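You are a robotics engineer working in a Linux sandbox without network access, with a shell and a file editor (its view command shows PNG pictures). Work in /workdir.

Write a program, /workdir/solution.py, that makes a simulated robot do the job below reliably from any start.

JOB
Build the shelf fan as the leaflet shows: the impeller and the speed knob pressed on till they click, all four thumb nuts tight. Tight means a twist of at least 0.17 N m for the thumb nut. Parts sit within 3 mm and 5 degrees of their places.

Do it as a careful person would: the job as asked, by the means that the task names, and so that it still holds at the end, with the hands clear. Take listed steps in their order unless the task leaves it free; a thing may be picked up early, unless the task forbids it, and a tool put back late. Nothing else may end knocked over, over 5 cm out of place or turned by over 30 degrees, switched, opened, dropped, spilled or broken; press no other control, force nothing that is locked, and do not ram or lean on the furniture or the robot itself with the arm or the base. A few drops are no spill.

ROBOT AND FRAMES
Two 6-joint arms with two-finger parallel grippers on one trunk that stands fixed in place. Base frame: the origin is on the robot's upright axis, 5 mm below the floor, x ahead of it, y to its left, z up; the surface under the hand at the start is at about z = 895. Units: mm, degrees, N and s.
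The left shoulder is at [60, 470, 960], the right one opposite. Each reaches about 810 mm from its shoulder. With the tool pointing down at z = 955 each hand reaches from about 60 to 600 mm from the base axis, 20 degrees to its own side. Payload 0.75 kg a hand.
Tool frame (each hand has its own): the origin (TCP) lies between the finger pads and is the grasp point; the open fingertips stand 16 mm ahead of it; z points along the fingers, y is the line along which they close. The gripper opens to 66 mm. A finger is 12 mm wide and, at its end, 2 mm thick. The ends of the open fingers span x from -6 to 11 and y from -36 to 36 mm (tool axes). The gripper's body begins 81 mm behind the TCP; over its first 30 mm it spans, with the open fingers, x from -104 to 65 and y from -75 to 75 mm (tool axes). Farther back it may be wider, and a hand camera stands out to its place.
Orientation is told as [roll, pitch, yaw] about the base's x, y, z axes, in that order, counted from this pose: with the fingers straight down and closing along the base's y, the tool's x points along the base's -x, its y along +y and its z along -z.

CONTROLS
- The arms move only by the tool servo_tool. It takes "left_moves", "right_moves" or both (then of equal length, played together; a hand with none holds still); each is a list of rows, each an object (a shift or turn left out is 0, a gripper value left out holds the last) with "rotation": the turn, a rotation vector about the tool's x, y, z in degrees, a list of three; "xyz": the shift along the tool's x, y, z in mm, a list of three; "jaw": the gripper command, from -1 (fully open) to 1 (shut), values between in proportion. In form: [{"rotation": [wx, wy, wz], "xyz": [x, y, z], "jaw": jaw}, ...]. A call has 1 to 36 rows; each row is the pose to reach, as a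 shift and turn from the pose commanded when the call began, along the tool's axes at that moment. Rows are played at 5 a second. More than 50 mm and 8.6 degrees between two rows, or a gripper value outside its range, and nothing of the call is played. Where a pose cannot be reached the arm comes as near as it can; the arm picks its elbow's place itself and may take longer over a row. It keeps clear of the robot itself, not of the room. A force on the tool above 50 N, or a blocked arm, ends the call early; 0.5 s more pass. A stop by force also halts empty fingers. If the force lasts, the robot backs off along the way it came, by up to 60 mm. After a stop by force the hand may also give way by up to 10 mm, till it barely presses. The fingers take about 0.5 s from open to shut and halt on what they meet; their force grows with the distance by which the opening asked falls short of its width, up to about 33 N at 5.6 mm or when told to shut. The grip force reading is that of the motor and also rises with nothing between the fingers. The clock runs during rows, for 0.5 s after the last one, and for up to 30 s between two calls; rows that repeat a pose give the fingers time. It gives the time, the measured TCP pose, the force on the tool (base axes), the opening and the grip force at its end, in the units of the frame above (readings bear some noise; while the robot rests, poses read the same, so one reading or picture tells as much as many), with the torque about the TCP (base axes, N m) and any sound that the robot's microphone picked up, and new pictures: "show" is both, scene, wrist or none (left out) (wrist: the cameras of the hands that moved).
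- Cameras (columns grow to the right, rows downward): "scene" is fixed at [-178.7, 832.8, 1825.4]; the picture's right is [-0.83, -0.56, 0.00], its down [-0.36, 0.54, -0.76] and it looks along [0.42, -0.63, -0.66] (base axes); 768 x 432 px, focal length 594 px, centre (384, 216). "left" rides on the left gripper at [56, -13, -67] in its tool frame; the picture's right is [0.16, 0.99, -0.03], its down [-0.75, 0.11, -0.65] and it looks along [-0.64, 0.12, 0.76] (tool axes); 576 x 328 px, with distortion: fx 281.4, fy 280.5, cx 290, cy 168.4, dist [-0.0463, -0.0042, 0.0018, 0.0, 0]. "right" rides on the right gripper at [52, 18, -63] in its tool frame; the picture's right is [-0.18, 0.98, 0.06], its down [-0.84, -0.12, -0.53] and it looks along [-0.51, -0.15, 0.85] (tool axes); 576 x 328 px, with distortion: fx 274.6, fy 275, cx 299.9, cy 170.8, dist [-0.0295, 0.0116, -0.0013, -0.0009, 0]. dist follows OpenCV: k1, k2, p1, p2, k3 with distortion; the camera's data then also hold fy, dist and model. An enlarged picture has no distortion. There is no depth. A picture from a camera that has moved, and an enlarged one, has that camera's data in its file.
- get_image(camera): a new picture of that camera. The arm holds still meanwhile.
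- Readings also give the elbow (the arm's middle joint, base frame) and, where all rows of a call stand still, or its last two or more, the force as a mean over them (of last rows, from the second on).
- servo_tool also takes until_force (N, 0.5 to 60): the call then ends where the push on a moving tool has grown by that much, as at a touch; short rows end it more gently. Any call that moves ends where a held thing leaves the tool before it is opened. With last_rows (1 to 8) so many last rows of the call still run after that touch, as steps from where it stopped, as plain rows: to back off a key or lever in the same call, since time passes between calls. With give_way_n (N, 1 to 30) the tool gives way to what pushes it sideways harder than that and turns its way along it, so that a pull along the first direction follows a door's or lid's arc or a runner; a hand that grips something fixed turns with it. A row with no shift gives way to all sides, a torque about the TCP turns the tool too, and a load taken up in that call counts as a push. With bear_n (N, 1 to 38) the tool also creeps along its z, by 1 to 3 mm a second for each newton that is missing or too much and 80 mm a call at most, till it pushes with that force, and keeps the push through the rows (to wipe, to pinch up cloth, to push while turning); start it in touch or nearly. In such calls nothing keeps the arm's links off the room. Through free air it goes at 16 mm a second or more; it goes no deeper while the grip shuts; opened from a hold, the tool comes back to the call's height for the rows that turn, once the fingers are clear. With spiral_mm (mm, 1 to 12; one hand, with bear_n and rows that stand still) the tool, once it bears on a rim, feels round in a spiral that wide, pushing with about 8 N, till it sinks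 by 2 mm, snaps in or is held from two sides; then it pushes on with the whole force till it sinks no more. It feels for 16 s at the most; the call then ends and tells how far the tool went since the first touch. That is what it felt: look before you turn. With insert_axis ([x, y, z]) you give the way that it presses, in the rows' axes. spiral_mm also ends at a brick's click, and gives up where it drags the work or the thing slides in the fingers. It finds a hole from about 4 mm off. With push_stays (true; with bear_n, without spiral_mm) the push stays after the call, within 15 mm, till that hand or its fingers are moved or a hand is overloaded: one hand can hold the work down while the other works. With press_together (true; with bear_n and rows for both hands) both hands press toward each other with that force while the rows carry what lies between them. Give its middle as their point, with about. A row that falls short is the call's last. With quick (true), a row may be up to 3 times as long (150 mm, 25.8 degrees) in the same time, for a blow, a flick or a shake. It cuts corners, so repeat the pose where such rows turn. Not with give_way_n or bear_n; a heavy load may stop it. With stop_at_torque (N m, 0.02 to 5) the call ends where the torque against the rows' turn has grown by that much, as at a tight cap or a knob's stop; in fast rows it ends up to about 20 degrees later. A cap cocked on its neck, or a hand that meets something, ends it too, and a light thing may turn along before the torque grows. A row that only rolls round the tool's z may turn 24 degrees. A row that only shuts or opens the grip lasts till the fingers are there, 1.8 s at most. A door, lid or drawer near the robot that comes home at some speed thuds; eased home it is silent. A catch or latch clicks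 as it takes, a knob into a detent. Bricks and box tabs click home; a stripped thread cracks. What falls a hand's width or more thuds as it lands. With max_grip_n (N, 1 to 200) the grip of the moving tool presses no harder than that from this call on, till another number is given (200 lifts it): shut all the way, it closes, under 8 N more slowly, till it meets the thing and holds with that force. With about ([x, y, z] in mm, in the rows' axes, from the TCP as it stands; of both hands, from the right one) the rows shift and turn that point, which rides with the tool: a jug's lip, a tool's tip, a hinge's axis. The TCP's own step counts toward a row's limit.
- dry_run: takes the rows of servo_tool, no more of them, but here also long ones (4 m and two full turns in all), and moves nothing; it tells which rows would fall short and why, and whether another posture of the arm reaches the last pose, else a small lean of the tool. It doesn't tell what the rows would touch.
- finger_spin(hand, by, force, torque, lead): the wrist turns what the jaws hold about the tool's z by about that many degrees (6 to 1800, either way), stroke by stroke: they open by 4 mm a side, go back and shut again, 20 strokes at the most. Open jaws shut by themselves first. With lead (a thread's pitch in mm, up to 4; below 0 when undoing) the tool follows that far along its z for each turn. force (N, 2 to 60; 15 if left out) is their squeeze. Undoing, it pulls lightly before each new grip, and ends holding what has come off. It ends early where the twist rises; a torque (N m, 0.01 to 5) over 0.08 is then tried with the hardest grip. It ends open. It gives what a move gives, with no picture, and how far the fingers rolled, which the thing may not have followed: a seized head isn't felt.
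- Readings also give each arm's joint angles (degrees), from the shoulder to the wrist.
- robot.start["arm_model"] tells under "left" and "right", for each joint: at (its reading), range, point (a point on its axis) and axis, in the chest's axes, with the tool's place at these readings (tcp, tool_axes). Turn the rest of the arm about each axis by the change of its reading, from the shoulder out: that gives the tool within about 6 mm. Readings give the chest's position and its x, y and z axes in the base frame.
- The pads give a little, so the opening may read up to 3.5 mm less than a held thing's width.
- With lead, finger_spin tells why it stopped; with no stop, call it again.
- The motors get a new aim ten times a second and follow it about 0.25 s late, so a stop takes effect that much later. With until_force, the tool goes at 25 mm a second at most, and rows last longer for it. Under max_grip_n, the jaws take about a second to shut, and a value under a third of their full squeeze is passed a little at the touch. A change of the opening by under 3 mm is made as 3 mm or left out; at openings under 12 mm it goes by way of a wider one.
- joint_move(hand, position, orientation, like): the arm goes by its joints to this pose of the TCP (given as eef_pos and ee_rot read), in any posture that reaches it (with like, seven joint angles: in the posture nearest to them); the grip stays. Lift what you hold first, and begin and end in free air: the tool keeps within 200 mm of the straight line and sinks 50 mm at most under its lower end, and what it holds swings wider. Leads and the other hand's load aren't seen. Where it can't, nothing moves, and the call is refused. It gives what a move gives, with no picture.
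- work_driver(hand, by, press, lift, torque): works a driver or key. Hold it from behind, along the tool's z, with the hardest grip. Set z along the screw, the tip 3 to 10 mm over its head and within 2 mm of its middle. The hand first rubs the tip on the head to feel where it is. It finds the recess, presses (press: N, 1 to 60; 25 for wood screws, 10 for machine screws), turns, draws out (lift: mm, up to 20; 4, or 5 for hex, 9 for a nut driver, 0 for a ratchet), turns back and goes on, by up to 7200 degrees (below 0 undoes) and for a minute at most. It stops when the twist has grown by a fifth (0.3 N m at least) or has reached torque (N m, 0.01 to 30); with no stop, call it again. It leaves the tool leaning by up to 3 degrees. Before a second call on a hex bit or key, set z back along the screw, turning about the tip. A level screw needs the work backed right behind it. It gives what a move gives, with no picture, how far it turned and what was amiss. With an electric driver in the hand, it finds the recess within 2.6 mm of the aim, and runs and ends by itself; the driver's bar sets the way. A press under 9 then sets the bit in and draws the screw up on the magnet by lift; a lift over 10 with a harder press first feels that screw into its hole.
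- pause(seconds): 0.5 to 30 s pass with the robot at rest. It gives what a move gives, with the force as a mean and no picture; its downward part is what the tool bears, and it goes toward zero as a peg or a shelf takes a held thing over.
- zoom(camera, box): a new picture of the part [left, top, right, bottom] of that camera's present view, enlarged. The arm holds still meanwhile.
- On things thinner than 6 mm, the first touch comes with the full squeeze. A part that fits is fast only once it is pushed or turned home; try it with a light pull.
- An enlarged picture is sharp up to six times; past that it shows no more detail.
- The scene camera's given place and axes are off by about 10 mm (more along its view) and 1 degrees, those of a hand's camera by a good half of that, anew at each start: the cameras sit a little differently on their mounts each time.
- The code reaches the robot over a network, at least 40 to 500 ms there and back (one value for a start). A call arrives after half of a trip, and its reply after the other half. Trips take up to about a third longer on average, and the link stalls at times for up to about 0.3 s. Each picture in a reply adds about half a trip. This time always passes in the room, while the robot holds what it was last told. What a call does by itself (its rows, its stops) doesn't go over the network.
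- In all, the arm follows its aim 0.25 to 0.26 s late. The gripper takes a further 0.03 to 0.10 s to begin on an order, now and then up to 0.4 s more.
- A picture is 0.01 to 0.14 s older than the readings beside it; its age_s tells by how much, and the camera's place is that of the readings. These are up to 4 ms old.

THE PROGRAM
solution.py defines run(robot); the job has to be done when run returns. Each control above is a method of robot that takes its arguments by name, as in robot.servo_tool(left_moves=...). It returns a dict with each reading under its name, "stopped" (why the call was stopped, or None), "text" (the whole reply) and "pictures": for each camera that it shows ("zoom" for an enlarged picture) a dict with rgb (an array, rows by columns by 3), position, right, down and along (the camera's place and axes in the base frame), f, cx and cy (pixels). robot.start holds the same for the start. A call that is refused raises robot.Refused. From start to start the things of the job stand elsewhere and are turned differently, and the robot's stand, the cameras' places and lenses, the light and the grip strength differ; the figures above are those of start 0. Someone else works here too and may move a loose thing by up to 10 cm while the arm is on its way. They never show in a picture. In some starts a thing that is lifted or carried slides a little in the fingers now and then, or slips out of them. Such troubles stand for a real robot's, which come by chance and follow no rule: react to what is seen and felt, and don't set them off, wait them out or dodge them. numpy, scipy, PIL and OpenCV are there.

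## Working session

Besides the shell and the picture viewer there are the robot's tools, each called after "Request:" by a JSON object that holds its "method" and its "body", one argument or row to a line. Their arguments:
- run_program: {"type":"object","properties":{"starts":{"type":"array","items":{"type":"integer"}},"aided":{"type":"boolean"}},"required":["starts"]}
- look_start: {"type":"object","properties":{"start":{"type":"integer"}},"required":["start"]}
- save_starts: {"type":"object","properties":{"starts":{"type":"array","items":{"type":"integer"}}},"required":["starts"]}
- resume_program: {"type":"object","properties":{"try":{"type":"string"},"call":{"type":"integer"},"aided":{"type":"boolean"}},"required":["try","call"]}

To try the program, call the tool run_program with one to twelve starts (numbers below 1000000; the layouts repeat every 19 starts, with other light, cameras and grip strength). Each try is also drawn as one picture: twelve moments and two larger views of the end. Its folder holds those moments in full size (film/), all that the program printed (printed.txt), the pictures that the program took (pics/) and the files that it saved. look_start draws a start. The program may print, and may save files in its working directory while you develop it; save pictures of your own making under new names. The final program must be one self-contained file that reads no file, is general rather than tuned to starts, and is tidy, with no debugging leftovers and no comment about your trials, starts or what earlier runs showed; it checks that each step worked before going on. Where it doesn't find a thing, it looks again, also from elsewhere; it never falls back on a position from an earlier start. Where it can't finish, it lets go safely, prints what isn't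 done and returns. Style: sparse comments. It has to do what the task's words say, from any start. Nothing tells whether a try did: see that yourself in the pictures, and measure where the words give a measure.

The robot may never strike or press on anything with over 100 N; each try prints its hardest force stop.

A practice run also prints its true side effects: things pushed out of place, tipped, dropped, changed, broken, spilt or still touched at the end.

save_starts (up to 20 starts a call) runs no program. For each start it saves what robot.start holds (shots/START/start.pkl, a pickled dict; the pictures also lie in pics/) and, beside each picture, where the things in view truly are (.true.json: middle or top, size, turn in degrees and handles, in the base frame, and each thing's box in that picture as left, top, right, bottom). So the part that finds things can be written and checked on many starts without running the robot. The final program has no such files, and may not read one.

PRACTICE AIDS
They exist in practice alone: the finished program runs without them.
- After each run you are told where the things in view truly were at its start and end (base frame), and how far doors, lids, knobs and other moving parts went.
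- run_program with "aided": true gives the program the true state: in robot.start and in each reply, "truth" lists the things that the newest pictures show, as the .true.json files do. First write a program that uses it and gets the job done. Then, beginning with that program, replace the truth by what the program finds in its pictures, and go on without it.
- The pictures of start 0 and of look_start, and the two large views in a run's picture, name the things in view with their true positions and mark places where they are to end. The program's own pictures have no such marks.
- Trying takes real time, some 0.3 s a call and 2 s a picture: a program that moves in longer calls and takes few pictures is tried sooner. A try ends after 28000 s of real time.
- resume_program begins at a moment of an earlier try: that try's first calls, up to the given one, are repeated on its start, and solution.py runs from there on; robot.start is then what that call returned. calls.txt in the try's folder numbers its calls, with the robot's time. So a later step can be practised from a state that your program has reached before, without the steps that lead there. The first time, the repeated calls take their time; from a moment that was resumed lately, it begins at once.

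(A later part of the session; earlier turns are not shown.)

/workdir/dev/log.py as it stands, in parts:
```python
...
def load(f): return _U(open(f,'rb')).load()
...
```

```bash
cd /workdir && cat dev/m_a.py dev/m_b.py dev/m_c.py
```

```text
def main(robot):
    job=Job(robot);job.get_bearings();kit=job.kit;job.used=[]
    job.views=None;dump(job,'job0.pkl');note('dump0')
    for seat in seats(kit)[:5]:
        part,plan=fetch(job,seat);arm=plan.arm;d=seat.depth
        low=0
        if seat.shape is SPACER:
            low=[z for z in range(0,45,4) if all(job.planner.clearance(arm,job.tool_at(part,plan,y),26,part)>2 for y in range(z,45,4))][0]
        if job.lower(part,plan,d-5)<d-4:job.lower(part,plan,low,12)
        job.check_hold(arm,part)
        leave(job,part,plan)
    dump(job,'job1.pkl');note('dump1')
    seat=seats(kit)[5];seat.depth=(52.4-21)*kit.scale
    part,plan=fetch(job,seat);arm=plan.arm
    dump((job,part,plan),'job2.pkl');note('dump2')
    job.lower(part,plan,-3);job.check_hold(arm,part)
    for i in range(8):
        arm.bear(-4*Z);job.risen(part,plan);note('bear',i,seat.pose.local(part.pose.p),part.pose.tilt,arm.force,arm.torque,arm.strain)
        if 'click' in job.rig.heard:break
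    job.check_hold(arm,part)
    arm.nudge(arm.pose);note('relaxed',arm.force,arm.strain)
    leave(job,part,plan)
    dump(job,'job3.pkl');note('dump3')
def main(robot):
    job=load('/workdir/runs/016_start7/job4.pkl');job.rig.robot=robot;kit=job.kit
    seat=seats(kit)[-1]
    v=job.look(job.rig.arms[1],seat.pose.p,25);cv2.imwrite('shaft.jpg',v.rgb[::-1,::-1,::-1])
    part,plan=fetch(job,seat);arm=plan.arm
    dump((job,part,plan),'job5.pkl');note('dump5')
    job.lower(part,plan,-3);job.check_hold(arm,part);job.rig.heard=''
    for i in range(7):
        arm.bear(-4*Z);job.risen(part,plan);note('bear',i,seat.pose.local(part.pose.p),part.pose.tilt,arm.force,arm.torque,arm.strain)
        if 'snap' in job.rig.heard:break
    job.check_hold(arm,part)
    arm.go(arm.pose);note('relaxed',arm.force,arm.strain)
    leave(job,part,plan)
def main(robot):
    job,part,plan=load('/workdir/runs/016_start7/job5.pkl');job.rig.robot=robot;kit=job.kit;arm=plan.arm;seat=plan.target
    for n,k,r in _pk.load(open('/workdir/runs/017_start7/log.pkl','rb'))[1]:
        if n=='servo_tool':x=k['right_moves'][-1];arm.aim=arm.aim*Pose(x.get('xyz',(0,0,0)),turn(np.array(x.get('rotation',(0,0,0)),float)))
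    arm.take(robot.start);arm.trim()
    W=33;lo,hi=-70,70;at=70
    def measure():
        show('nut',Fit([part],freedom(.7,1,.3),[job.rig.close_up(arm,part.middle,20)],kit.parts).search(3).refine());note('total',total,'at',seat.pose.local(part.pose.p))
        t=min(thing('nut'),key=lambda t:norm(np.array(t['centre'])-part.middle));note({k:v for k,v in t.items() if k not in('box','size','name')})
    def arc(by,step=7.5,**o):
        n=int(abs(by)/step)+1;P0=arm.pose
        P=[P0.turned(seat.pose.axis*s,part.pose.p) for s in np.linspace(0,by,n+1)[1:]]
        arm.rig.play({arm:arm.led(arm.track(P+P[-1:]*2))},**o)
        note('arc',by,P[-1].step_to(arm.pose),'F',arm.force,'T',arm.torque,'w',arm.width)
    total=1610;part.pose=seat.pose.shifted(Z*1.4);measure()
    while total<2500:
        total+=140
        if seat.pose.local(part.pose.p)[2]>.8:arc(-140,20,quick=True)
        else:
            for i in range(7):arc(-20)
        arm.grip(W);measure()
        arc(140,20,quick=True);arm.trim()
        arm.settle(Pose(part.pose.p,seat.pose.R)*grasp(part,plan.lean,plan.yaw+70),tolerance=1.5);arm.grip(0);measure()
        dump((job,part,plan),'job_%d.pkl'%len(LOG.log))
```

View /workdir/start0/pics/000_scene.png

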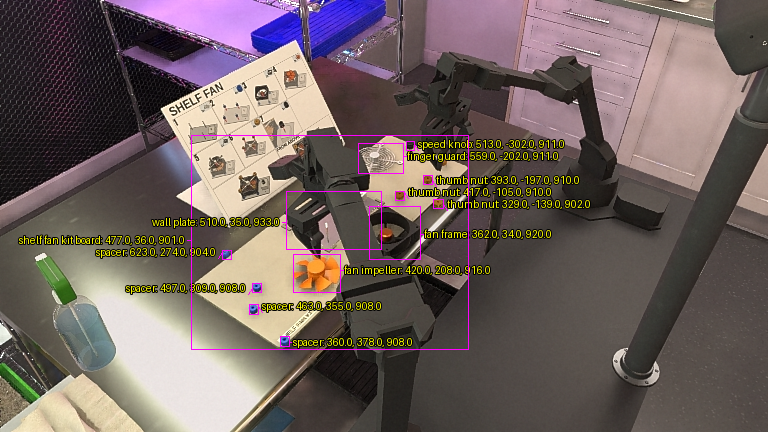

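```bash
cd /workdir && ls; ls runs; cat runs/016_start7/notes.txt 2>/dev/null | head -5; ls runs/016_start7 | head -30; head -c 6000 runs/016_start7/printed.txt; cat env.py lay.py mont.py
```

```text
R.pkl
an1.py
an2.py
an3.py
ba.py
ba2.py
bp.py
dev
dims.json
dims.py
env.py
last.sh
lay.py
mk.sh
mont.py
pics
plot.py
prep.py
runs
shots
solution.py
src
start0
sv
t.py
t_cal.py
t_find.py
t_fing.py
002_start0
003_start0
004_start0
005_start7
006_start7
007_start7
008_start7
009_start17
009_start3
010_start0
010_start14
010_start15
010_start18
010_start5
010_start7
011_start19
011_start20
011_start21
011_start22
011_start23
011_start24
011_start25
011_start26
011_start27
011_start28
012_start3
012_start4
012_start7
013_start4
014_start4
014_start7
015_start7
016_start7
017_start7
018_start7
019_start7
   >> 1 stops so far: 1, the hardest at 51 N
   >> 3 stops so far: 1, the hardest at 51 N
   4   599 inspect guard q 0.71 ev 160.45 [ 537.04 -376.87  893.37] tilt 0.21 wob 0.78
   4   599 plan right 12 9.67 Seat [ 510.3  -132.7   946.19] 0.36
   >> 5 stops so far: 1, the hardest at 51 N
calls.txt
d0004_inspect0.jpg
d0004_inspect1.jpg
d0008_before0.jpg
d0011_hold0.jpg
d0013_hold0.jpg
d0028_hold0.jpg
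d0032_placed0.jpg
d0036_inspect0.jpg
d0036_inspect1.jpg
d0040_before0.jpg
d0043_hold0.jpg
d0045_hold0.jpg
d0055_hold0.jpg
d0059_nut0.jpg
film
film.png
job4.pkl
job5.pkl
log.pkl
notes.txt
pics
printed.txt
solution.py
Traceback (most recent call last):
  File "solution.py", line 1470, in run
    try: main(LOG)
         ~~~~^^^^^
  File "solution.py", line 1533, in main
    t=min(thing('nut'),key=lambda t:norm(np.array(t.get('middle',t.get('top')))-part.middle));note({k:v for k,v in t.items() if k not in('box','size','name')})
  File "solution.py", line 1533, in <lambda>
    t=min(thing('nut'),key=lambda t:norm(np.array(t.get('middle',t.get('top')))-part.middle));note({k:v for k,v in t.items() if k not in('box','size','name')})
                                         ~~~~~~~~~~~~~~~~~~~~~~~~~~~~~~~~~~~~~~^~~~~~~~~~~~
TypeError: unsupported operand type(s) for -: 'NoneType' and 'float'
import glob,pickle,time,sys,json
for _f in sorted(glob.glob('/workdir/src/*.py'))+['/workdir/dev/log.py']:exec(compile(open(_f).read(),_f,'exec'))
from mont import mont
View.other_tool=Pose()
import json,pickle,glob
import numpy as np
from scipy.spatial.transform import Rotation as Ro
for s in range(20):
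    seen={}
    for c in ('scene','left','right'):
        for t in json.load(open(f'shots/{s}/pics/000_{c}.true.json'))['things']:
            if 'size' not in t: 
                if s<3: print(t)
                continue
            seen[(t['name'],tuple(t['centre']))]=t
    st=pickle.load(open(f'shots/{s}/start.pkl','rb'))
    cams=[]
    for h in ('left','right'):
        R=Ro.from_euler('xyz',st[h+'_ee_rot'],degrees=True).as_matrix()@np.diag([-1,1,-1])
        p=st['pictures'][h]
        cams.append((np.round(R.T@(p['position']-np.array(st[h+'_eef_pos']))).astype(int).tolist(),np.round(R.T@p['along'],2).tolist(),int(p['f']),p['rgb'].shape[:2]))
    print('---',s,[int(v) for v in st['left_eef_pos']],[int(v) for v in st['right_eef_pos']],str(cams).replace(' ',''))
    out={}
    for k,t in sorted(seen.items()):
        n=t['name'].split()[-1]
        out.setdefault(n,[]).append('%d,%d,%d'%(t['centre'][0],t['centre'][1],t['foot_top_z'][0])+(' T%d'%t['tilt'] if t['tilt'] else '')+(' y%d s%d'%(t['yaw'],t['size'][0]) if n in('plate','frame','guard','leaflet') else ''))
    print('  '+' | '.join(n+': '+'; '.join(v) for n,v in out.items() if n in ('frame','impeller','guard','spacer','knob','nut','plate','leaflet','bottle')))
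import sys,glob
from PIL import Image,ImageDraw
def mont(files,out,cols=3,w=576):
    ims=[Image.open(f).convert('RGB') if isinstance(f,str) else Image.fromarray(f) for f in files]
    h=max(int(m.size[1]*w/m.size[0]) for m in ims)
    W=Image.new('RGB',(w*min(cols,len(ims)),h*((len(ims)+cols-1)//cols)))
    for i,m in enumerate(ims):
        m=m.resize((w,int(m.size[1]*w/m.size[0])),Image.LANCZOS)
        if isinstance(files[i],str): ImageDraw.Draw(m).text((3,3),files[i].split('/')[-1][:-4],fill=(0,255,0))
        W.paste(m,((i%cols)*w,(i//cols)*h))
    W.save(out)
if __name__=='__main__':
    d=sys.argv[1];cols=int(sys.argv[2]);w=int(sys.argv[3])
    fs=sorted(glob.glob(d+'/*.png'),key=lambda f:(int(f.split('/')[-1].split('_')[0]),f))
    sel=[]
    for a in sys.argv[4:]:
        lo,hi=(a.split('-')+[a])[:2]
        sel+=[f for f in fs if int(lo)<=int(f.split('/')[-1].split('_')[0])<=int(hi)]
    mont(sel,'/workdir/pics/m.png',cols,w)
```

```bash
cd /workdir && grep -v "stops so far" runs/016_start7/notes.txt | cut -c1-170 | head -90
```

```text
   4   599 inspect guard q 0.71 ev 160.45 [ 537.04 -376.87  893.37] tilt 0.21 wob 0.78
   4   599 plan right 12 9.67 Seat [ 510.3  -132.7   946.19] 0.36
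   5   604    settle [0.36 1.44 4.92] [-0.43  0.09  0.32]
   7   607    settle [0.44 0.25 0.14] [-0.06  0.06 -0.21]
   7   607 at pick [ 0.42  0.24  0.14  0.06 -0.06  0.21] [-0.1  0.3  1.8]
   8   607 before guard q 0.72 ev 77.03 [ 536.74 -377.41  893.64] tilt 0.2 wob 1.03
   9   609 width 25.6 [-0.1  0.2  2.8] [ 0.43  0.04  0.04  0.06 -0.06  0.31]
  11   610 hold guard q 0.71 ev 71.81 [ 534.11 -378.23  910.03] tilt 1.05 wob 0.06
  11   610    moved in hand [ 0.08  0.37 -0.15 -0.01 -0.06 -0.03] 25.6
  13   614 hold guard q 0.61 ev 62.91 [ 508.64 -131.18  982.69] tilt 0.49 wob 0.07
  13   614    moved in hand [-0.45 -0.22  0.06  0.05  0.    0.03] 25.6
  14   616    settle [0.59 0.04 2.33] [-0.23  0.22  0.03]
  15   618    settle [-0.16 -0.69 -0.87] [-0.21 -0.14  0.19]
  16   619    settle [-0.16 -0.69 -0.77] [-0.21 -0.14  0.19]
  17   620    settle [ 0.27  0.08 -0.86] [-0.4  -0.03  0.18]
  18   621   lower 15.14 [-0.36  0.44 16.14] [3.7 2.6 0.9] 0.0
  19   623   lower 13.14 [ 0.2   0.54 11.34] [4.8 3.  0.5] 0.0
  20   624   lower 8.34 [ 0.24  0.09 11.24] [2.  0.6 0.4] 2.9
  21   626   lower 8.24 [ 0.43 -0.3   7.25] [4.  2.6 2. ] 0.0
  22   627   lower 4.25 [ 0.21 -0.23  3.05] [3.1 2.3 0. ] 0.0
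  23   628   lower 0.05 [0.08 0.97 1.56] [3.5 3.4 2.8] 1.5
  24   630   lower -1 [0.9  1.63 1.62] [2.4 0.2 0.4] 4.12
  25   631   lower -1 [0.34 0.89 1.13] [0.  0.5 1.5] 6.25
  26   632   lower -1 [0.22 0.85 1.03] [3.7 2.3 6. ] 8.28
  27   634   lower -1 [0.15 0.93 0.93] [5.2 2.9 7.4] 10.22
  28   634 hold guard q 0.64 ev 64.67 [ 511.29 -132.88  947.27] tilt 0.33 wob 0.02
  28   634    moved in hand [ 0.08  0.06  0.15 -0.59  0.56  0.18] 25.4
  32   639 placed guard q 0.64 ev 72.92 [ 511.18 -132.99  946.55] tilt 0.37 wob 0.53
  32   639 at [0.2  0.91 0.36]
  32   639 dump4
  36   647 inspect thumb nut q 0.6 ev 24.09 [ 324.56 -333.67  893.78] tilt 0.26 wob 0.34
  36   647 plan right 17 10.04 Seat [ 557.43 -190.03  949.48] 0.25
  37   650    settle [0.82 0.96 5.55] [-0.27  0.23  0.11]
  39   653    settle [ 0.5  -0.47  0.25] [-0.12 -0.13  0.15]
  39   653 at pick [ 0.54 -0.5   0.26  0.12  0.13 -0.15] [ 1.  -0.2  1.6]
  40   653 before thumb nut q 0.63 ev 12.96 [ 324.96 -333.73  893.92] tilt 0.27 wob 0.55
  41   654 width 23.2 [-0.1  0.   2.3] [ 0.83 -0.3   0.06  0.15  0.03 -0.15]
  43   656 hold thumb nut q 0.63 ev 8.75 [ 321.97 -334.83  915.37] tilt 1.2 wob 0.07
  43   656    moved in hand [ 0.47  0.14 -0.07 -0.09  0.4   0.  ] 23.2
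  45   660 hold thumb nut q 0.58 ev 7.69 [ 556.59 -191.38  982.31] tilt 0.6 wob 0.05
  45   660    moved in hand [-0.24 -0.36 -0.13  0.03 -0.31 -0.  ] 23.2
  46   662    settle [-0.48  1.1   1.43] [-0.17 -0.53 -0.02]
  47   664    settle [0.15 0.05 0.2 ] [ 0.21 -0.43 -0.01]
  47   664 dump5
  48   665   lower 12.7 [-0.41  0.65 11.21] [4.9 2.3 0. ] 0.0
  49   667   lower 8.21 [1.14 0.75 4.6 ] [8.3 3.2 3.1] 0.0
  50   668   lower 1.6 [1.05 0.75 4.62] [7.3 1.7 3.1] 3.02
  51   670   lower 1.62 [0.93 0.83 4.55] [6.3 1.4 4.2] 5.95
  52   671   lower 1.55 [0.81 0.85 4.65] [ 3.6 -0.7  2.9] 9.05
  53   672   lower 1.65 [0.87 0.72 4.66] [-3.2 -3.6  2.9] 12.06
  54   674   lower 1.66 [0.76 0.9  4.45] [ 0.9 -1.2  9.8] 14.85
  55   674 hold thumb nut q 0.61 ev 7.76 [ 558.64 -190.91  954.1 ] tilt 0.37 wob 0.06
  55   674    moved in hand [ 0.37 -0.02  0.18 -0.6   0.18  0.  ] 23.2
  55   674 swing -70 70
  56   676 arc -35.0 [1.58 0.46 4.63] 0.38 F [-1.1 -1.7 -2.3] T [0.01 0.02 0.07] roll -0.06 w 23.2
  57   678 arc -70 [1.86 0.4  4.54] 0.21 F [-0.8 -0.8  2.9] T [0.03 0.1  0.05] roll -0.06 w 23.2
  59   680 nut thumb nut q 0.64 ev 13.07 [ 557.13 -190.89  954.5 ] tilt 0.37 wob 0.52
  59   680 total 70 at [ 0.88 -0.22  5.03]
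```

```bash
cd /workdir && grep -v "stops so far" runs/019_start7/notes.txt | cut -c1-190 | head -70; grep -v "stops so far\|settle" runs/018_start7/notes.txt | cut -c1-190 | head -50
```

```text
   6   650 inspect speed knob q 0.6 ev 27.04 [ 447.29 -378.4   893.45] tilt 0.26 wob 0.26
   6   650 plan right 0 0.26 Seat [ 499.75 -240.23  920.58] 0.15
   7   653    settle [0.62 0.61 4.59] [-0.27 -0.13  0.18]
   9   657    settle [-0.43 -0.23 -1.15] [-0.15  0.22  0.12]
   9   657 at pick [-0.49 -0.28 -1.14  0.15 -0.22 -0.12] [ 1.7 -0.3  0.8]
  10   657 before speed knob q 0.61 ev 13.8 [ 446.94 -378.39  893.51] tilt 0.28 wob 0.2
  11   658 width 21.1 [-0.4 -0.1  1.1] [-0.59 -0.18 -1.14  0.15 -0.22 -0.12]
  13   660 hold speed knob q 0.63 ev 11.22 [ 444.54 -379.23  916.62] tilt 1.28 wob 0.03
  13   660    moved in hand [ 0.07  0.21  0.09 -0.48  0.01  0.  ] 21.1
  15   664 hold speed knob q 0.63 ev 10.96 [ 499.05 -238.12  950.11] tilt 0.16 wob 0.03
  15   664    moved in hand [-0.2   0.03  0.18  0.02 -0.12 -0.  ] 21.1
  16   665    settle [-0.51  0.99  3.72] [ 0.41  0.53 -0.2 ]
  17   667    settle [-0.02 -0.85  1.5 ] [ 0.85  0.53 -0.  ]
  18   668    settle [-1.13  0.59 -1.46] [ 0.68 -0.01  0.1 ]
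  19   669    settle [-0.59 -0.74 -1.28] [1.08 0.09 0.09]
  20   670    settle [ 0.38 -0.36 -1.48] [0.86 0.31 0.1 ]
  20   670 dump5
  21   672   lower 12.12 [-0.24  0.15 10.93] [-0.5  0.3 -0.8] 0.0
  22   673   lower 7.93 [-0.25  0.25 10.83] [1.9 0.3 2.8] 2.9
  23   675   lower 7.83 [0.31 0.51 7.83] [1.6 0.2 2. ] 0.0
  24   676   lower 4.83 [0.58 0.32 4.54] [3.  1.  1.4] 0.0
  25   678   lower 1.54 [0.53 0.09 1.46] [ 2.8 -0.1  1. ] 0.0
  26   679   lower -1.54 [0.29 0.4  1.16] [ 1.4 -1.6  3.3] 2.7
  27   680   lower -1.84 [0.27 0.49 1.07] [-1.1 -1.9  6.6] 5.61
  28   680 hold speed knob q 0.56 ev 10.01 [ 499.8  -240.7   922.31] tilt 1.06 wob 0.1
  28   680    moved in hand [-0.42 -0.16  0.67  0.31  1.32  0.  ] 21.1
  29   682 bear 0 [0.49 0.52 1.64] 1.08 [-0.3 -1.3 11. ] [-0.07 -0.01 -0.04] [0.11 1.12 0.34 0.07 0.18 0.28]
  30   684 bear 1 [0.43 0.36 1.54] 1.2 [-1.8 -2.2 14.8] [-0.05 -0.02  0.01] [ 0.1   1.41  1.    0.08 -0.12  0.27]
  31   685 bear 2 [0.4  0.41 1.44] 1.08 [ 0.4 -1.1 17.5] [-0.11  0.02 -0.03] [0.1  2.   1.14 0.08 0.19 0.37]
  32   687 bear 3 [0.4  0.41 1.44] 1.08 [-0.4 -1.9 22. ] [-0.06  0.01  0.05] [0.1  2.45 1.56 0.08 0.19 0.37]
  33   689 bear 4 [0.43 0.28 1.24] 1.14 [-0.9 -1.1 25.3] [ 0.02 -0.01  0.01] [0.1  2.85 1.99 0.08 0.14 0.37]
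   >> 34 heard: snap
  34   690 bear 5 [0.88 0.75 0.34] 1.08 [ 5.   1.6 30.5] [-0.24  0.21  0.02] [0.16 3.3  2.22 0.1  0.39 0.42]
  35   690 hold speed knob q 0.58 ev 10.32 [ 499.96 -241.1   920.92] tilt 1.1 wob 0.07
  35   690    moved in hand [-0.45  0.08  0.   -0.03  0.05  0.  ] 21.1
  36   692 relaxed [-2.  -1.2  4.2] [ 0.02  0.03 -0.01 -0.09 -0.07  0.04]
  40   697 placed speed knob q 0.66 ev 15.14 [ 500.07 -240.93  921.07] tilt 0.69 wob 0.42
  40   697 at [0.67 0.39 0.48]
   1     0 nut thumb nut q 0.61 ev 8.74 [ 557.66 -190.37  950.45] tilt 0.17 wob 0.1
   1     0 total 1610 at [0.31 0.26 0.97]
   1     0 {'centre': [560.0, -197.0, 962.0], 'yaw': 18.0, 'tilt': 0, 'foot_top_z': [955.0, 970.0]}
   2   852 arc -140 [-0.24 -1.55  0.76  0.28  0.26  0.04] F [-8.  -4.5 -9. ] T [ 0.33 -0.19  0.11] w 23.4
   4   854 nut thumb nut q 0.65 ev 13.27 [ 557.13 -191.08  950.88] tilt 0.4 wob 0.22
   4   854 total 1750 at [ 1.07 -0.2   1.41]
   4   854 {'centre': [559.0, -197.0, 962.0], 'yaw': -122.0, 'tilt': 0, 'foot_top_z': [954.0, 969.0]}
   5   857 arc 140 [ 0.61 -3.36  9.75  0.61 -0.81 -0.4 ] F [-8.  -2.6 -1.9] T [ 0.   -0.03 -0.06] w 33.5
   9   861 nut thumb nut q 0.65 ev 8.39 [ 557.47 -190.92  950.43] tilt 0.29 wob 0.1
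   9   861 total 1750 at [0.88 0.12 0.95]
   9   861 {'centre': [560.0, -197.0, 962.0], 'yaw': -123.0, 'tilt': 0, 'foot_top_z': [954.0, 969.0]}
  10   864 arc -140 [-0.25 -0.14 -0.07 -0.1  -0.22  1.21] F [-5.4 -5.6 -0.1] T [ 0.01 -0.04  0.62] w 23.8
  12   866 nut thumb nut q 0.64 ev 13.17 [ 557.54 -191.08  950.47] tilt 0.5 wob 0.06
  12   866 total 1890 at [1.04 0.21 1.  ]
  12   866 {'centre': [560.0, -197.0, 962.0], 'yaw': 104.0, 'tilt': 0, 'foot_top_z': [954.0, 969.0]}
  13   868 arc 140 [-1.29  1.2  -0.9   0.21  0.37 -0.41] F [-7.9 -2.9 -1.8] T [ 0.03 -0.03 -0.06] w 32.8
  15   869 nut thumb nut q 0.63 ev 9.11 [ 557.23 -191.13  950.1 ] tilt 0.36 wob 0.1
  15   869 total 1890 at [ 1.11 -0.1   0.63]
  15   869 {'centre': [560.0, -197.0, 962.0], 'yaw': 104.0, 'tilt': 0, 'foot_top_z': [954.0, 969.0]}
  16   871 arc -20 [ 0.12 -0.52 -0.1  -0.05 -0.42  1.55] F [6.1 2.3 1.8] T [0.06 0.1  0.56] w 23.6
  17   873 arc -20 [ 0.6   1.04  0.05  0.02 -0.49  1.31] F [8.1 4.2 2.2] T [-0.04  0.3   0.38] w 23.4
  18   874 arc -20 [ 1.17  1.36 -0.34 -0.34 -0.69  1.48] F [7.3 2.6 2. ] T [0.03 0.11 0.5 ] w 23.8
  19   876 arc -20 [ 0.27  0.32  0.17 -0.36 -0.37  1.6 ] F [ 0.5 -0.7 -1.3] T [0.12 0.07 0.5 ] w 23.2
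  20   878 arc -20 [-1.12  0.08  0.12 -0.61  0.11  1.12] F [-4.8 -3.7 -0.2] T [0.2  0.09 0.46] w 23.9
  21   879 arc -20 [-0.09  0.17  0.01 -0.14  0.    1.28] F [-5.4 -4.5 -0.3] T [0.19 0.08 0.64] w 23.8
  22   881 arc -20 [-0.55  0.42  0.25  0.06 -0.02  1.37] F [-5.3 -4.9  0.1] T [0.07 0.14 0.4 ] w 23.6
  24   882 nut thumb nut q 0.64 ev 13.24 [ 557.16 -191.25  950.44] tilt 0.48 wob 0.05
  24   882 total 2030 at [ 1.24 -0.15  0.96]
  24   882 {'centre': [560.0, -197.0, 962.0], 'yaw': 99.0, 'tilt': 0, 'foot_top_z': [954.0, 969.0]}
  25   885 arc 140 [-0.2   0.06  1.19  0.21 -0.22  0.16] F [-7.7 -3.4 -1.4] T [-0.04 -0.04 -0.06] w 33.7
  27   886 nut thumb nut q 0.68 ev 10.77 [ 557.91 -191.08  950.21] tilt 0.23 wob 0.23
  27   886 total 2030 at [0.99 0.58 0.74]
  27   886 {'centre': [560.0, -197.0, 962.0], 'yaw': 99.0, 'tilt': 0, 'foot_top_z': [954.0, 969.0]}
  28   888 arc -20 [ 0.12 -0.27 -0.2  -0.04 -0.14  1.04] F [6.3 2.9 2.5] T [-0.11  0.18  0.41] w 23.8
  29   890 arc -20 [ 0.44  1.11 -0.06 -0.32 -0.33  1.32] F [3.5 1.7 1.4] T [-0.09  0.02  0.55] w 23.9
  30   891 arc -20 [ 0.67  1.41 -0.14 -0.1  -0.32  1.1 ] F [4.9 1.2 1.2] T [0.08 0.18 0.48] w 23.6
  31   893 arc -20 [-0.89 -0.56  0.15 -0.54 -0.02  1.02] F [ 3.  -0.2 -2.3] T [0.06 0.42 0.5 ] w 24.1
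  32   895 arc -20 [-0.55 -0.3  -0.07 -0.45 -0.07  1.35] F [-5.1 -3.8 -0.8] T [-0.05  0.19  0.57] w 23.8
  33   896 arc -20 [-0.78  0.07  0.4  -0.18  0.09  1.06] F [-6.1 -5.2 -1.4] T [0.2  0.13 0.46] w 23.9
  34   898 arc -20 [ 0.51 -0.23  0.15 -0.32  0.26  0.84] F [-6.9 -6.2 -1.7] T [0.22 0.15 0.55] w 24.1
  36   900 nut thumb nut q 0.63 ev 13.01 [ 557.33 -191.26  950.61] tilt 0.4 wob 0.18
  36   900 total 2170 at [1.23 0.02 1.14]
  36   900 {'centre': [560.0, -197.0, 962.0], 'yaw': 94.0, 'tilt': 0, 'foot_top_z': [954.0, 969.0]}
  37   903 arc 140 [-0.21  0.81 -0.53 -0.1   0.11  0.01] F [-6.7 -2.5 -2.2] T [-0.02 -0.02 -0.03] w 33.1
  41   906 nut thumb nut q 0.6 ev 9.64 [ 557.19 -190.66  949.82] tilt 0.46 wob 0.18
  41   906 total 2170 at [ 0.65 -0.17  0.34]
  41   906 {'centre': [560.0, -197.0, 962.0], 'yaw': 94.0, 'tilt': 0, 'foot_top_z': [954.0, 969.0]}
  42   908 arc -20 [ 0.3   2.11  0.12  0.25 -0.86  0.82] F [11.1  5.8  0.2] T [ 0.05 -0.12  0.43] w 23.2
  43   910 arc -20 [-0.5  -1.55 -0.06 -0.18 -0.38  0.72] F [8.4 3.9 0.4] T [-0.03 -0.14  0.47] w 23.8
  44   911 arc -20 [-2.24 -2.23  0.22 -0.57 -0.3   1.02] F [3.5 0.9 1.4] T [0.07 0.21 0.58] w 23.4
```

```bash
cd /workdir && python3 - <<'E'
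import pickle
st,log=pickle.load(open('runs/019_start7/log.pkl','rb'))
print(log[33][2]['text']); print([k for k in log[33][2]])
import glob,collections
c=collections.Counter()
import re
for f in glob.glob('runs/*/log.pkl'):
    try: st,log=pickle.load(open(f,'rb'))
    except Exception as e: continue
    for n,k,d in log:
        if d.get('stopped'):c['STOP '+re.sub(r'[-\d.]+','#',str(d['stopped']))]+=1
        for l in d['text'].split('\n'):
            if not l.startswith(('time_s','left_','right_','chest')):c[re.sub(r'[-\d.]+','#',l)[:260]]+=1
for k,v in c.most_common(30):print(v,k)
E
cat runs/019_start7/calls.txt | tail -3; ls runs/019_start7/film; cat last.sh
```

```text
time_s: 690.3
left_eef_pos: [260.6, 390.1, 1080.1]
left_ee_rot: [-4.2, -3.2, -21.2]
left_ft_force: [0.5, -0.6, 0.4]
left_mean force: [-0.21, -0.24, -0.23]
left_ft_torque: [0.01, -0.05, 0.01]
left_grip_width: 65.9
left_gripper_force: 0.0
left_joint angles: [17.7, -29.0, 0.0, 113.7, 4.4, 92.4, -3.4]
left_elbow: [-29.0, 498.0, 1251.2]
right_eef_pos: [504.9, -245.5, 942.4]
right_ee_rot: [-0.2, -0.4, 27.6]
right_ft_force: [5.0, 1.6, 30.5]
right_mean force: [4.85, 1.46, 30.95]
right_ft_torque: [-0.24, 0.21, 0.02]
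right_grip_width: 21.1
right_gripper_force: 32.9
right_joint angles: [26.9, 29.8, 0.0, 69.5, -0.2, 80.4, -0.7]
right_elbow: [238.9, -379.0, 1191.0]
right joints allow a turn about the tool's z of: [170.0, -170.0]
chest position: [-0.4, 0.2, 959.9]
chest axes: [[1.0, 0.0, 0.0005], [0.0, 1.0, -0.0002], [-0.0005, 0.0002, 1.0]]
heard: snap
stops so far: 1, the hardest at 51 N
['stopped', 'text', 'time_s', 'left_eef_pos', 'left_ee_rot', 'left_ft_force', 'left_mean force', 'left_ft_torque', 'left_grip_width', 'left_gripper_force', 'left_joint angles', 'left_elbow', 'right_eef_pos', 'right_ee_rot', 'right_ft_force', 'right_mean force', 'right_ft_torque', 'right_grip_width', 'right_gripper_force', 'right_joint angles', 'right_elbow', "right joints allow a turn about the tool's z of", 'chest position', 'chest axes', 'heard', 'stops so far', 'truth']
456 694.4 s servo_tool
457 697.0 s servo_tool
458 697.1 s zoom
00_592s.png
01_592s.png
02_624s.png
03_624s.png
04_624s.png
05_658s.png
06_658s.png
07_693s.png
08_693s.png
09_693s.png
10_697s.png
11_697s.png
d=$(ls -d runs/*|tail -1); echo $d; date; python3 mont.py $d/pics ${1:-3} ${2:-512} ${3:-1-9999}; cut -c1-${5:-260} $d/printed.txt | head -${4:-60}Traceback (most recent call last):
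  File "<stdin>", line 10, in <module>
ValueError: too many values to unpack (expected 3)
```

View /workdir/runs/019_start7/film.png

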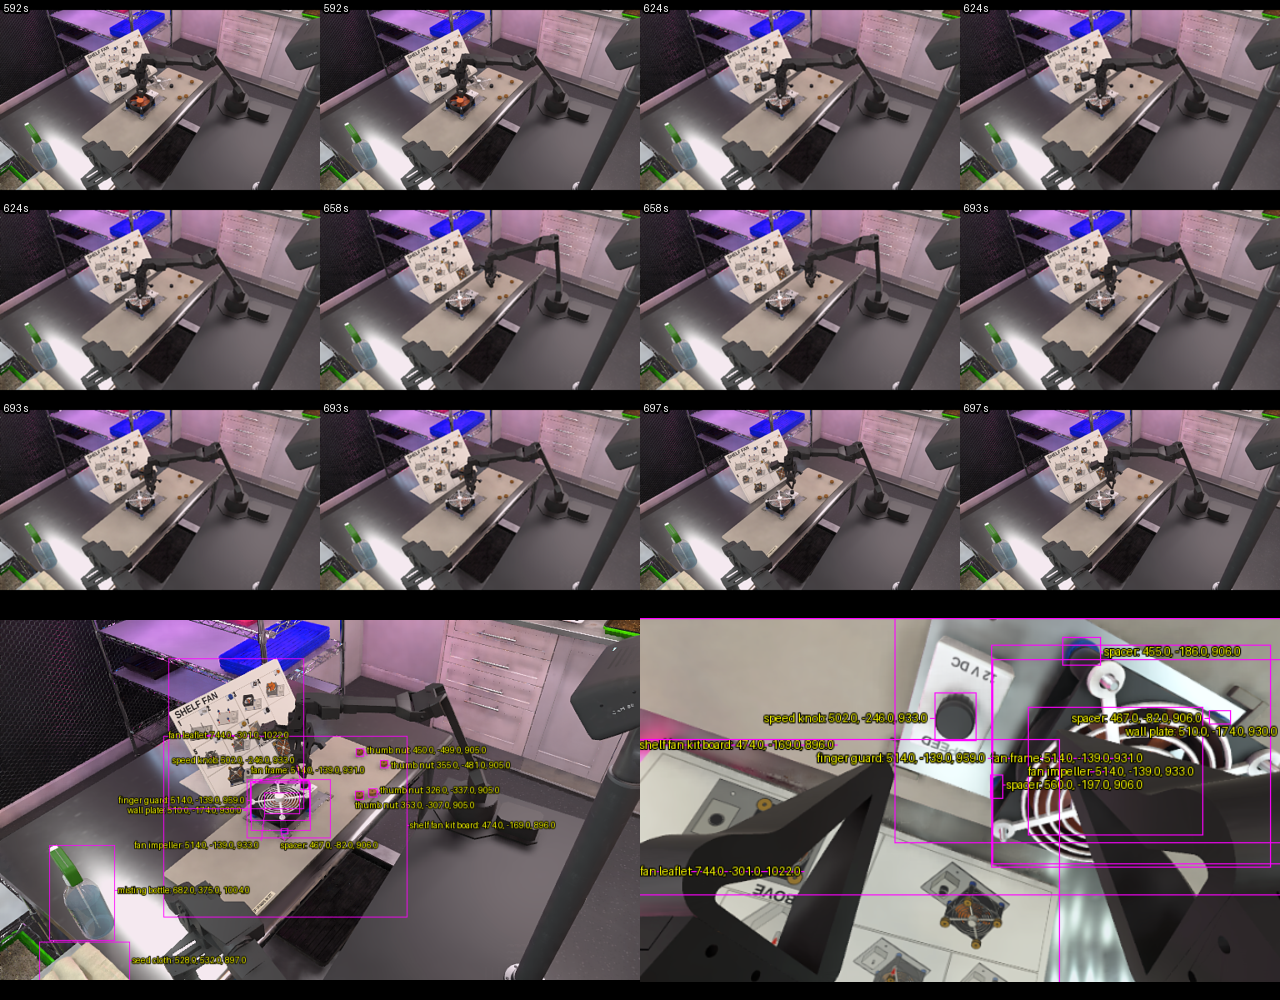

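```bash
cd /workdir && python3 - <<'E'
import pickle
import glob,collections
c=collections.Counter()
import re
for f in glob.glob('runs/*/log.pkl'):
    try:
      st,log=pickle.load(open(f,'rb'))
      for e in log:
        d=[x for x in e if isinstance(x,dict) and 'text' in x][0]
        if d.get('stopped'):c['STOP '+re.sub(r'[-\d.]+','#',str(d['stopped']))]+=1
        for l in d['text'].split('\n'):
            if not l.startswith(('time_s','left_','right_','chest')):c[re.sub(r'[-\d.]+','#',l)[:260]]+=1
    except Exception as e: continue
for k,v in c.most_common(30):print(v,k)
E
python3 lay.py | grep -v "^---" | cut -c1-420 | head -22
```

```text
1425 right joints allow a turn about the tool's z of: [#, #]
1122 left joints allow a turn about the tool's z of: [#, #]
878 taken
401 # times; it has an f, cx and cy of its own
218 stops so far: #, the hardest at # N
4 fingers rolled: #
4 strokes: #
2 heard: snap
1 STOP stopped in row # (right hand): the held thing left the tool; the commanded pose is now the measured one
1 stopped in row # (right hand): the held thing left the tool; the commanded pose is now the measured one
1 left hand out of reach, approached as far as the arm can: row # (row #: the arm can't take that pose from this posture; short by # mm and # degrees)
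1 STOP stopped in row # (right hand): the force on the tool passed its limit at # N (the readings are from after the stop); the commanded pose is now the measured one
1 stopped in row # (right hand): the force on the tool passed its limit at # N (the readings are from after the stop); the commanded pose is now the measured one
  frame: 362,34,903 y171 s111 | impeller: 420,208,903 | guard: 559,-202,903 y-25 s112 | spacer: 360,378,903; 463,355,903; 497,309,903; 623,274,893 T31 | knob: 513,-302,903 | nut: 329,-139,895; 393,-197,903; 400,-284,903; 417,-105,903 | plate: 510,35,903 y-92 s195
  frame: 469,222,890 y-79 s117 | impeller: 331,238,890 | leaflet: 686,92,882 y-91 s420 | guard: 457,-155,890 y-16 s117 | bottle: 537,607,882 | spacer: 289,319,890; 316,445,882; 485,366,890; 492,334,890 | knob: 528,-310,890 | nut: 293,-244,890; 334,-123,890; 362,-171,890; 382,-239,890 | plate: 449,38,890 y-87 s204
{'name': 'seed cloth', 'centre': [490.0, 613.0, 907.0], 'corners': [[627.0, 498.0, 899.0], [643.0, 677.0, 903.0], [359.0, 741.0, 896.0], [338.0, 534.0, 901.0]], 'top_z': 933.0, 'own_corners': [[359.0, 741.0, 896.0], [338.0, 534.0, 901.0], [627.0, 498.0, 899.0], [643.0, 677.0, 903.0]], 'lies_open': 0.59}
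{'name': 'seed cloth', 'centre': [490.0, 613.0, 907.0], 'corners': [[627.0, 498.0, 899.0], [643.0, 677.0, 903.0], [359.0, 741.0, 896.0], [338.0, 534.0, 901.0]], 'top_z': 933.0, 'own_corners': [[359.0, 741.0, 896.0], [338.0, 534.0, 901.0], [627.0, 498.0, 899.0], [643.0, 677.0, 903.0]], 'lies_open': 0.59, 'box': [141, 5, 330, 209]}
{'name': 'seed cloth', 'centre': [490.0, 613.0, 907.0], 'corners': [[627.0, 498.0, 899.0], [643.0, 677.0, 903.0], [359.0, 741.0, 896.0], [338.0, 534.0, 901.0]], 'top_z': 933.0, 'own_corners': [[359.0, 741.0, 896.0], [338.0, 534.0, 901.0], [627.0, 498.0, 899.0], [643.0, 677.0, 903.0]], 'lies_open': 0.59}
  frame: 531,107,906 y97 s116 | impeller: 387,108,906 | guard: 485,-273,906 y79 s117 | bottle: 645,457,898 | spacer: 328,279,898; 519,188,906; 529,258,906; 564,241,906 | knob: 373,-404,906 | nut: 339,-269,906; 347,-310,906; 375,-275,906; 533,-435,906 | plate: 474,-92,906 y-96 s204
  frame: 517,151,906 y94 s114 | impeller: 396,137,906 | guard: 540,-212,906 y-94 s114 | spacer: 428,277,906; 473,385,898; 565,304,906; 570,251,906 | knob: 442,-195,906 | nut: 393,-187,906; 399,-214,906; 418,-348,906; 474,-338,906 | plate: 523,-25,906 y-84 s199
  frame: 470,205,890 y90 s112 | impeller: 339,190,890 | guard: 425,-203,890 y162 s113 | bottle: 555,586,882 | spacer: 259,320,882; 299,410,882; 433,330,890; 456,364,890 | knob: 485,-309,890 | nut: 257,-350,882; 295,-256,890; 303,-219,890; 516,-148,890 | plate: 432,24,890 y-91 s196
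  frame: 603,165,899 y75 s116 | impeller: 475,184,899 | guard: 526,-245,899 y89 s116 | spacer: 401,278,888 T90; 530,359,891; 590,261,899; 618,316,899 | knob: 481,-350,899 | nut: 382,-129,899; 385,-239,899; 408,-207,899; 569,-390,899 | plate: 556,-30,899 y-96 s203
  frame: 511,282,902 y77 s118 | impeller: 371,279,902 | guard: 542,-179,902 y96 s119 | spacer: 305,427,902; 456,390,902; 497,396,902; 554,370,902 | knob: 541,-271,902 | nut: 321,-221,902; 328,-108,902; 359,-47,902; 381,-251,902 | plate: 480,76,902 y-88 s207
  frame: 538,15,897 y6 s120 | impeller: 404,25,897 | guard: 537,-383,897 y8 s121 | spacer: 467,243,889; 533,186,897; 545,137,897; 553,108,897 | knob: 448,-383,897 | nut: 326,-338,897; 353,-307,897; 355,-481,897; 450,-499,897 | plate: 509,-173,897 y-96 s210
  frame: 508,127,888 y-179 s111 | impeller: 389,97,888 | guard: 568,-244,888 y-85 s112 | spacer: 315,308,880; 324,184,888; 380,294,880; 593,195,880 | knob: 398,-323,888 | nut: 378,-279,888; 446,-269,888; 517,-381,888; 602,-371,888 | plate: 507,-76,888 y-84 s195
  frame: 558,106,896 y90 s112 | impeller: 423,69,896 | guard: 590,-266,896 y83 s113 | spacer: 374,322,888; 418,295,888; 569,196,896; 592,221,896 | knob: 432,-271,896 | nut: 386,-337,886 T10; 502,-330,896; 579,-422,896; 650,-394,896 | plate: 540,-81,896 y-85 s197
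  frame: 459,46,900 y152 s117 | impeller: 597,1,900 | guard: 566,-372,900 y64 s118 | spacer: 425,244,892; 538,228,892; 541,99,900; 604,100,900 | knob: 476,-423,900 | nut: 365,-399,900; 431,-365,900; 471,-333,900; 480,-458,900 | plate: 546,-181,900 y-94 s206
  frame: 565,154,900 y-83 s115 | impeller: 434,130,900 | guard: 557,-248,900 y105 s116 | spacer: 384,227,900; 514,268,900; 529,335,892 | knob: 635,-370,900 | nut: 365,-361,890 T12; 393,-237,900; 432,-221,900; 458,-432,892 | plate: 535,-45,900 y-89 s202
  frame: 478,219,902 y106 s112 | impeller: 344,236,902 | guard: 521,-185,902 y-149 s112 | bottle: 545,606,894 | spacer: 276,422,894; 286,377,902; 340,337,902 | knob: 304,-172,902 | nut: 311,-312,902; 338,-141,902; 398,-153,902; 542,-321,893 T10
  frame: 566,60,906 y-178 s113 | impeller: 433,37,906 | guard: 603,-293,906 y178 s113 | spacer: 401,239,899; 496,181,906; 502,288,899; 551,170,906 | knob: 455,-244,906 | nut: 418,-267,906; 439,-422,906; 473,-328,906; 578,-453,906 | plate: 544,-122,906 y-83 s198
  frame: 620,239,906 y42 s112 | impeller: 472,205,906 | guard: 596,-166,906 y59 s113 | spacer: 404,401,898; 416,289,906; 461,440,898; 578,346,906 | knob: 641,-292,906 | nut: 431,-154,906; 443,-238,906; 498,-151,906; 566,-294,906 | plate: 570,27,906 y-86 s197
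  frame: 577,117,890 y172 s116 | impeller: 433,129,890 | guard: 537,-258,890 y-8 s117 | spacer: 389,285,890; 540,217,890; 543,324,882; 597,233,890 | knob: 515,-397,890 | nut: 356,-206,876 T43; 375,-266,890; 391,-216,890; 580,-423,890 | plate: 540,-61,890 y-92 s203
  frame: 574,69,895 y-27 s117 | impeller: 423,61,895 | guard: 515,-325,895 y167 s118 | spacer: 333,113,887; 372,170,895; 400,274,887; 561,287,887 | knob: 348,-442,895 | nut: 342,-352,895; 352,-252,895; 365,-334,895; 542,-478,895 | plate: 509,-131,895 y-92 s205
  frame: 550,144,900 y103 s113 | impeller: 412,164,900 | guard: 520,-234,900 y-180 s114 | spacer: 388,248,900; 533,284,900; 534,224,900; 546,345,893 | knob: 407,-211,900 | nut: 337,-227,900; 377,-421,893; 428,-278,900; 531,-361,900 | plate: 508,-42,900 y-95 s198
  frame: 594,157,903 y98 s112 | impeller: 452,153,903 | guard: 555,-229,903 y107 s113 | spacer: 413,290,903; 473,287,903; 665,383,896; 667,187,896 | knob: 639,-307,896 | nut: 372,-177,903; 454,-155,903; 456,-244,903; 521,-376,903 | plate: 543,-29,903 y-94 s197
```

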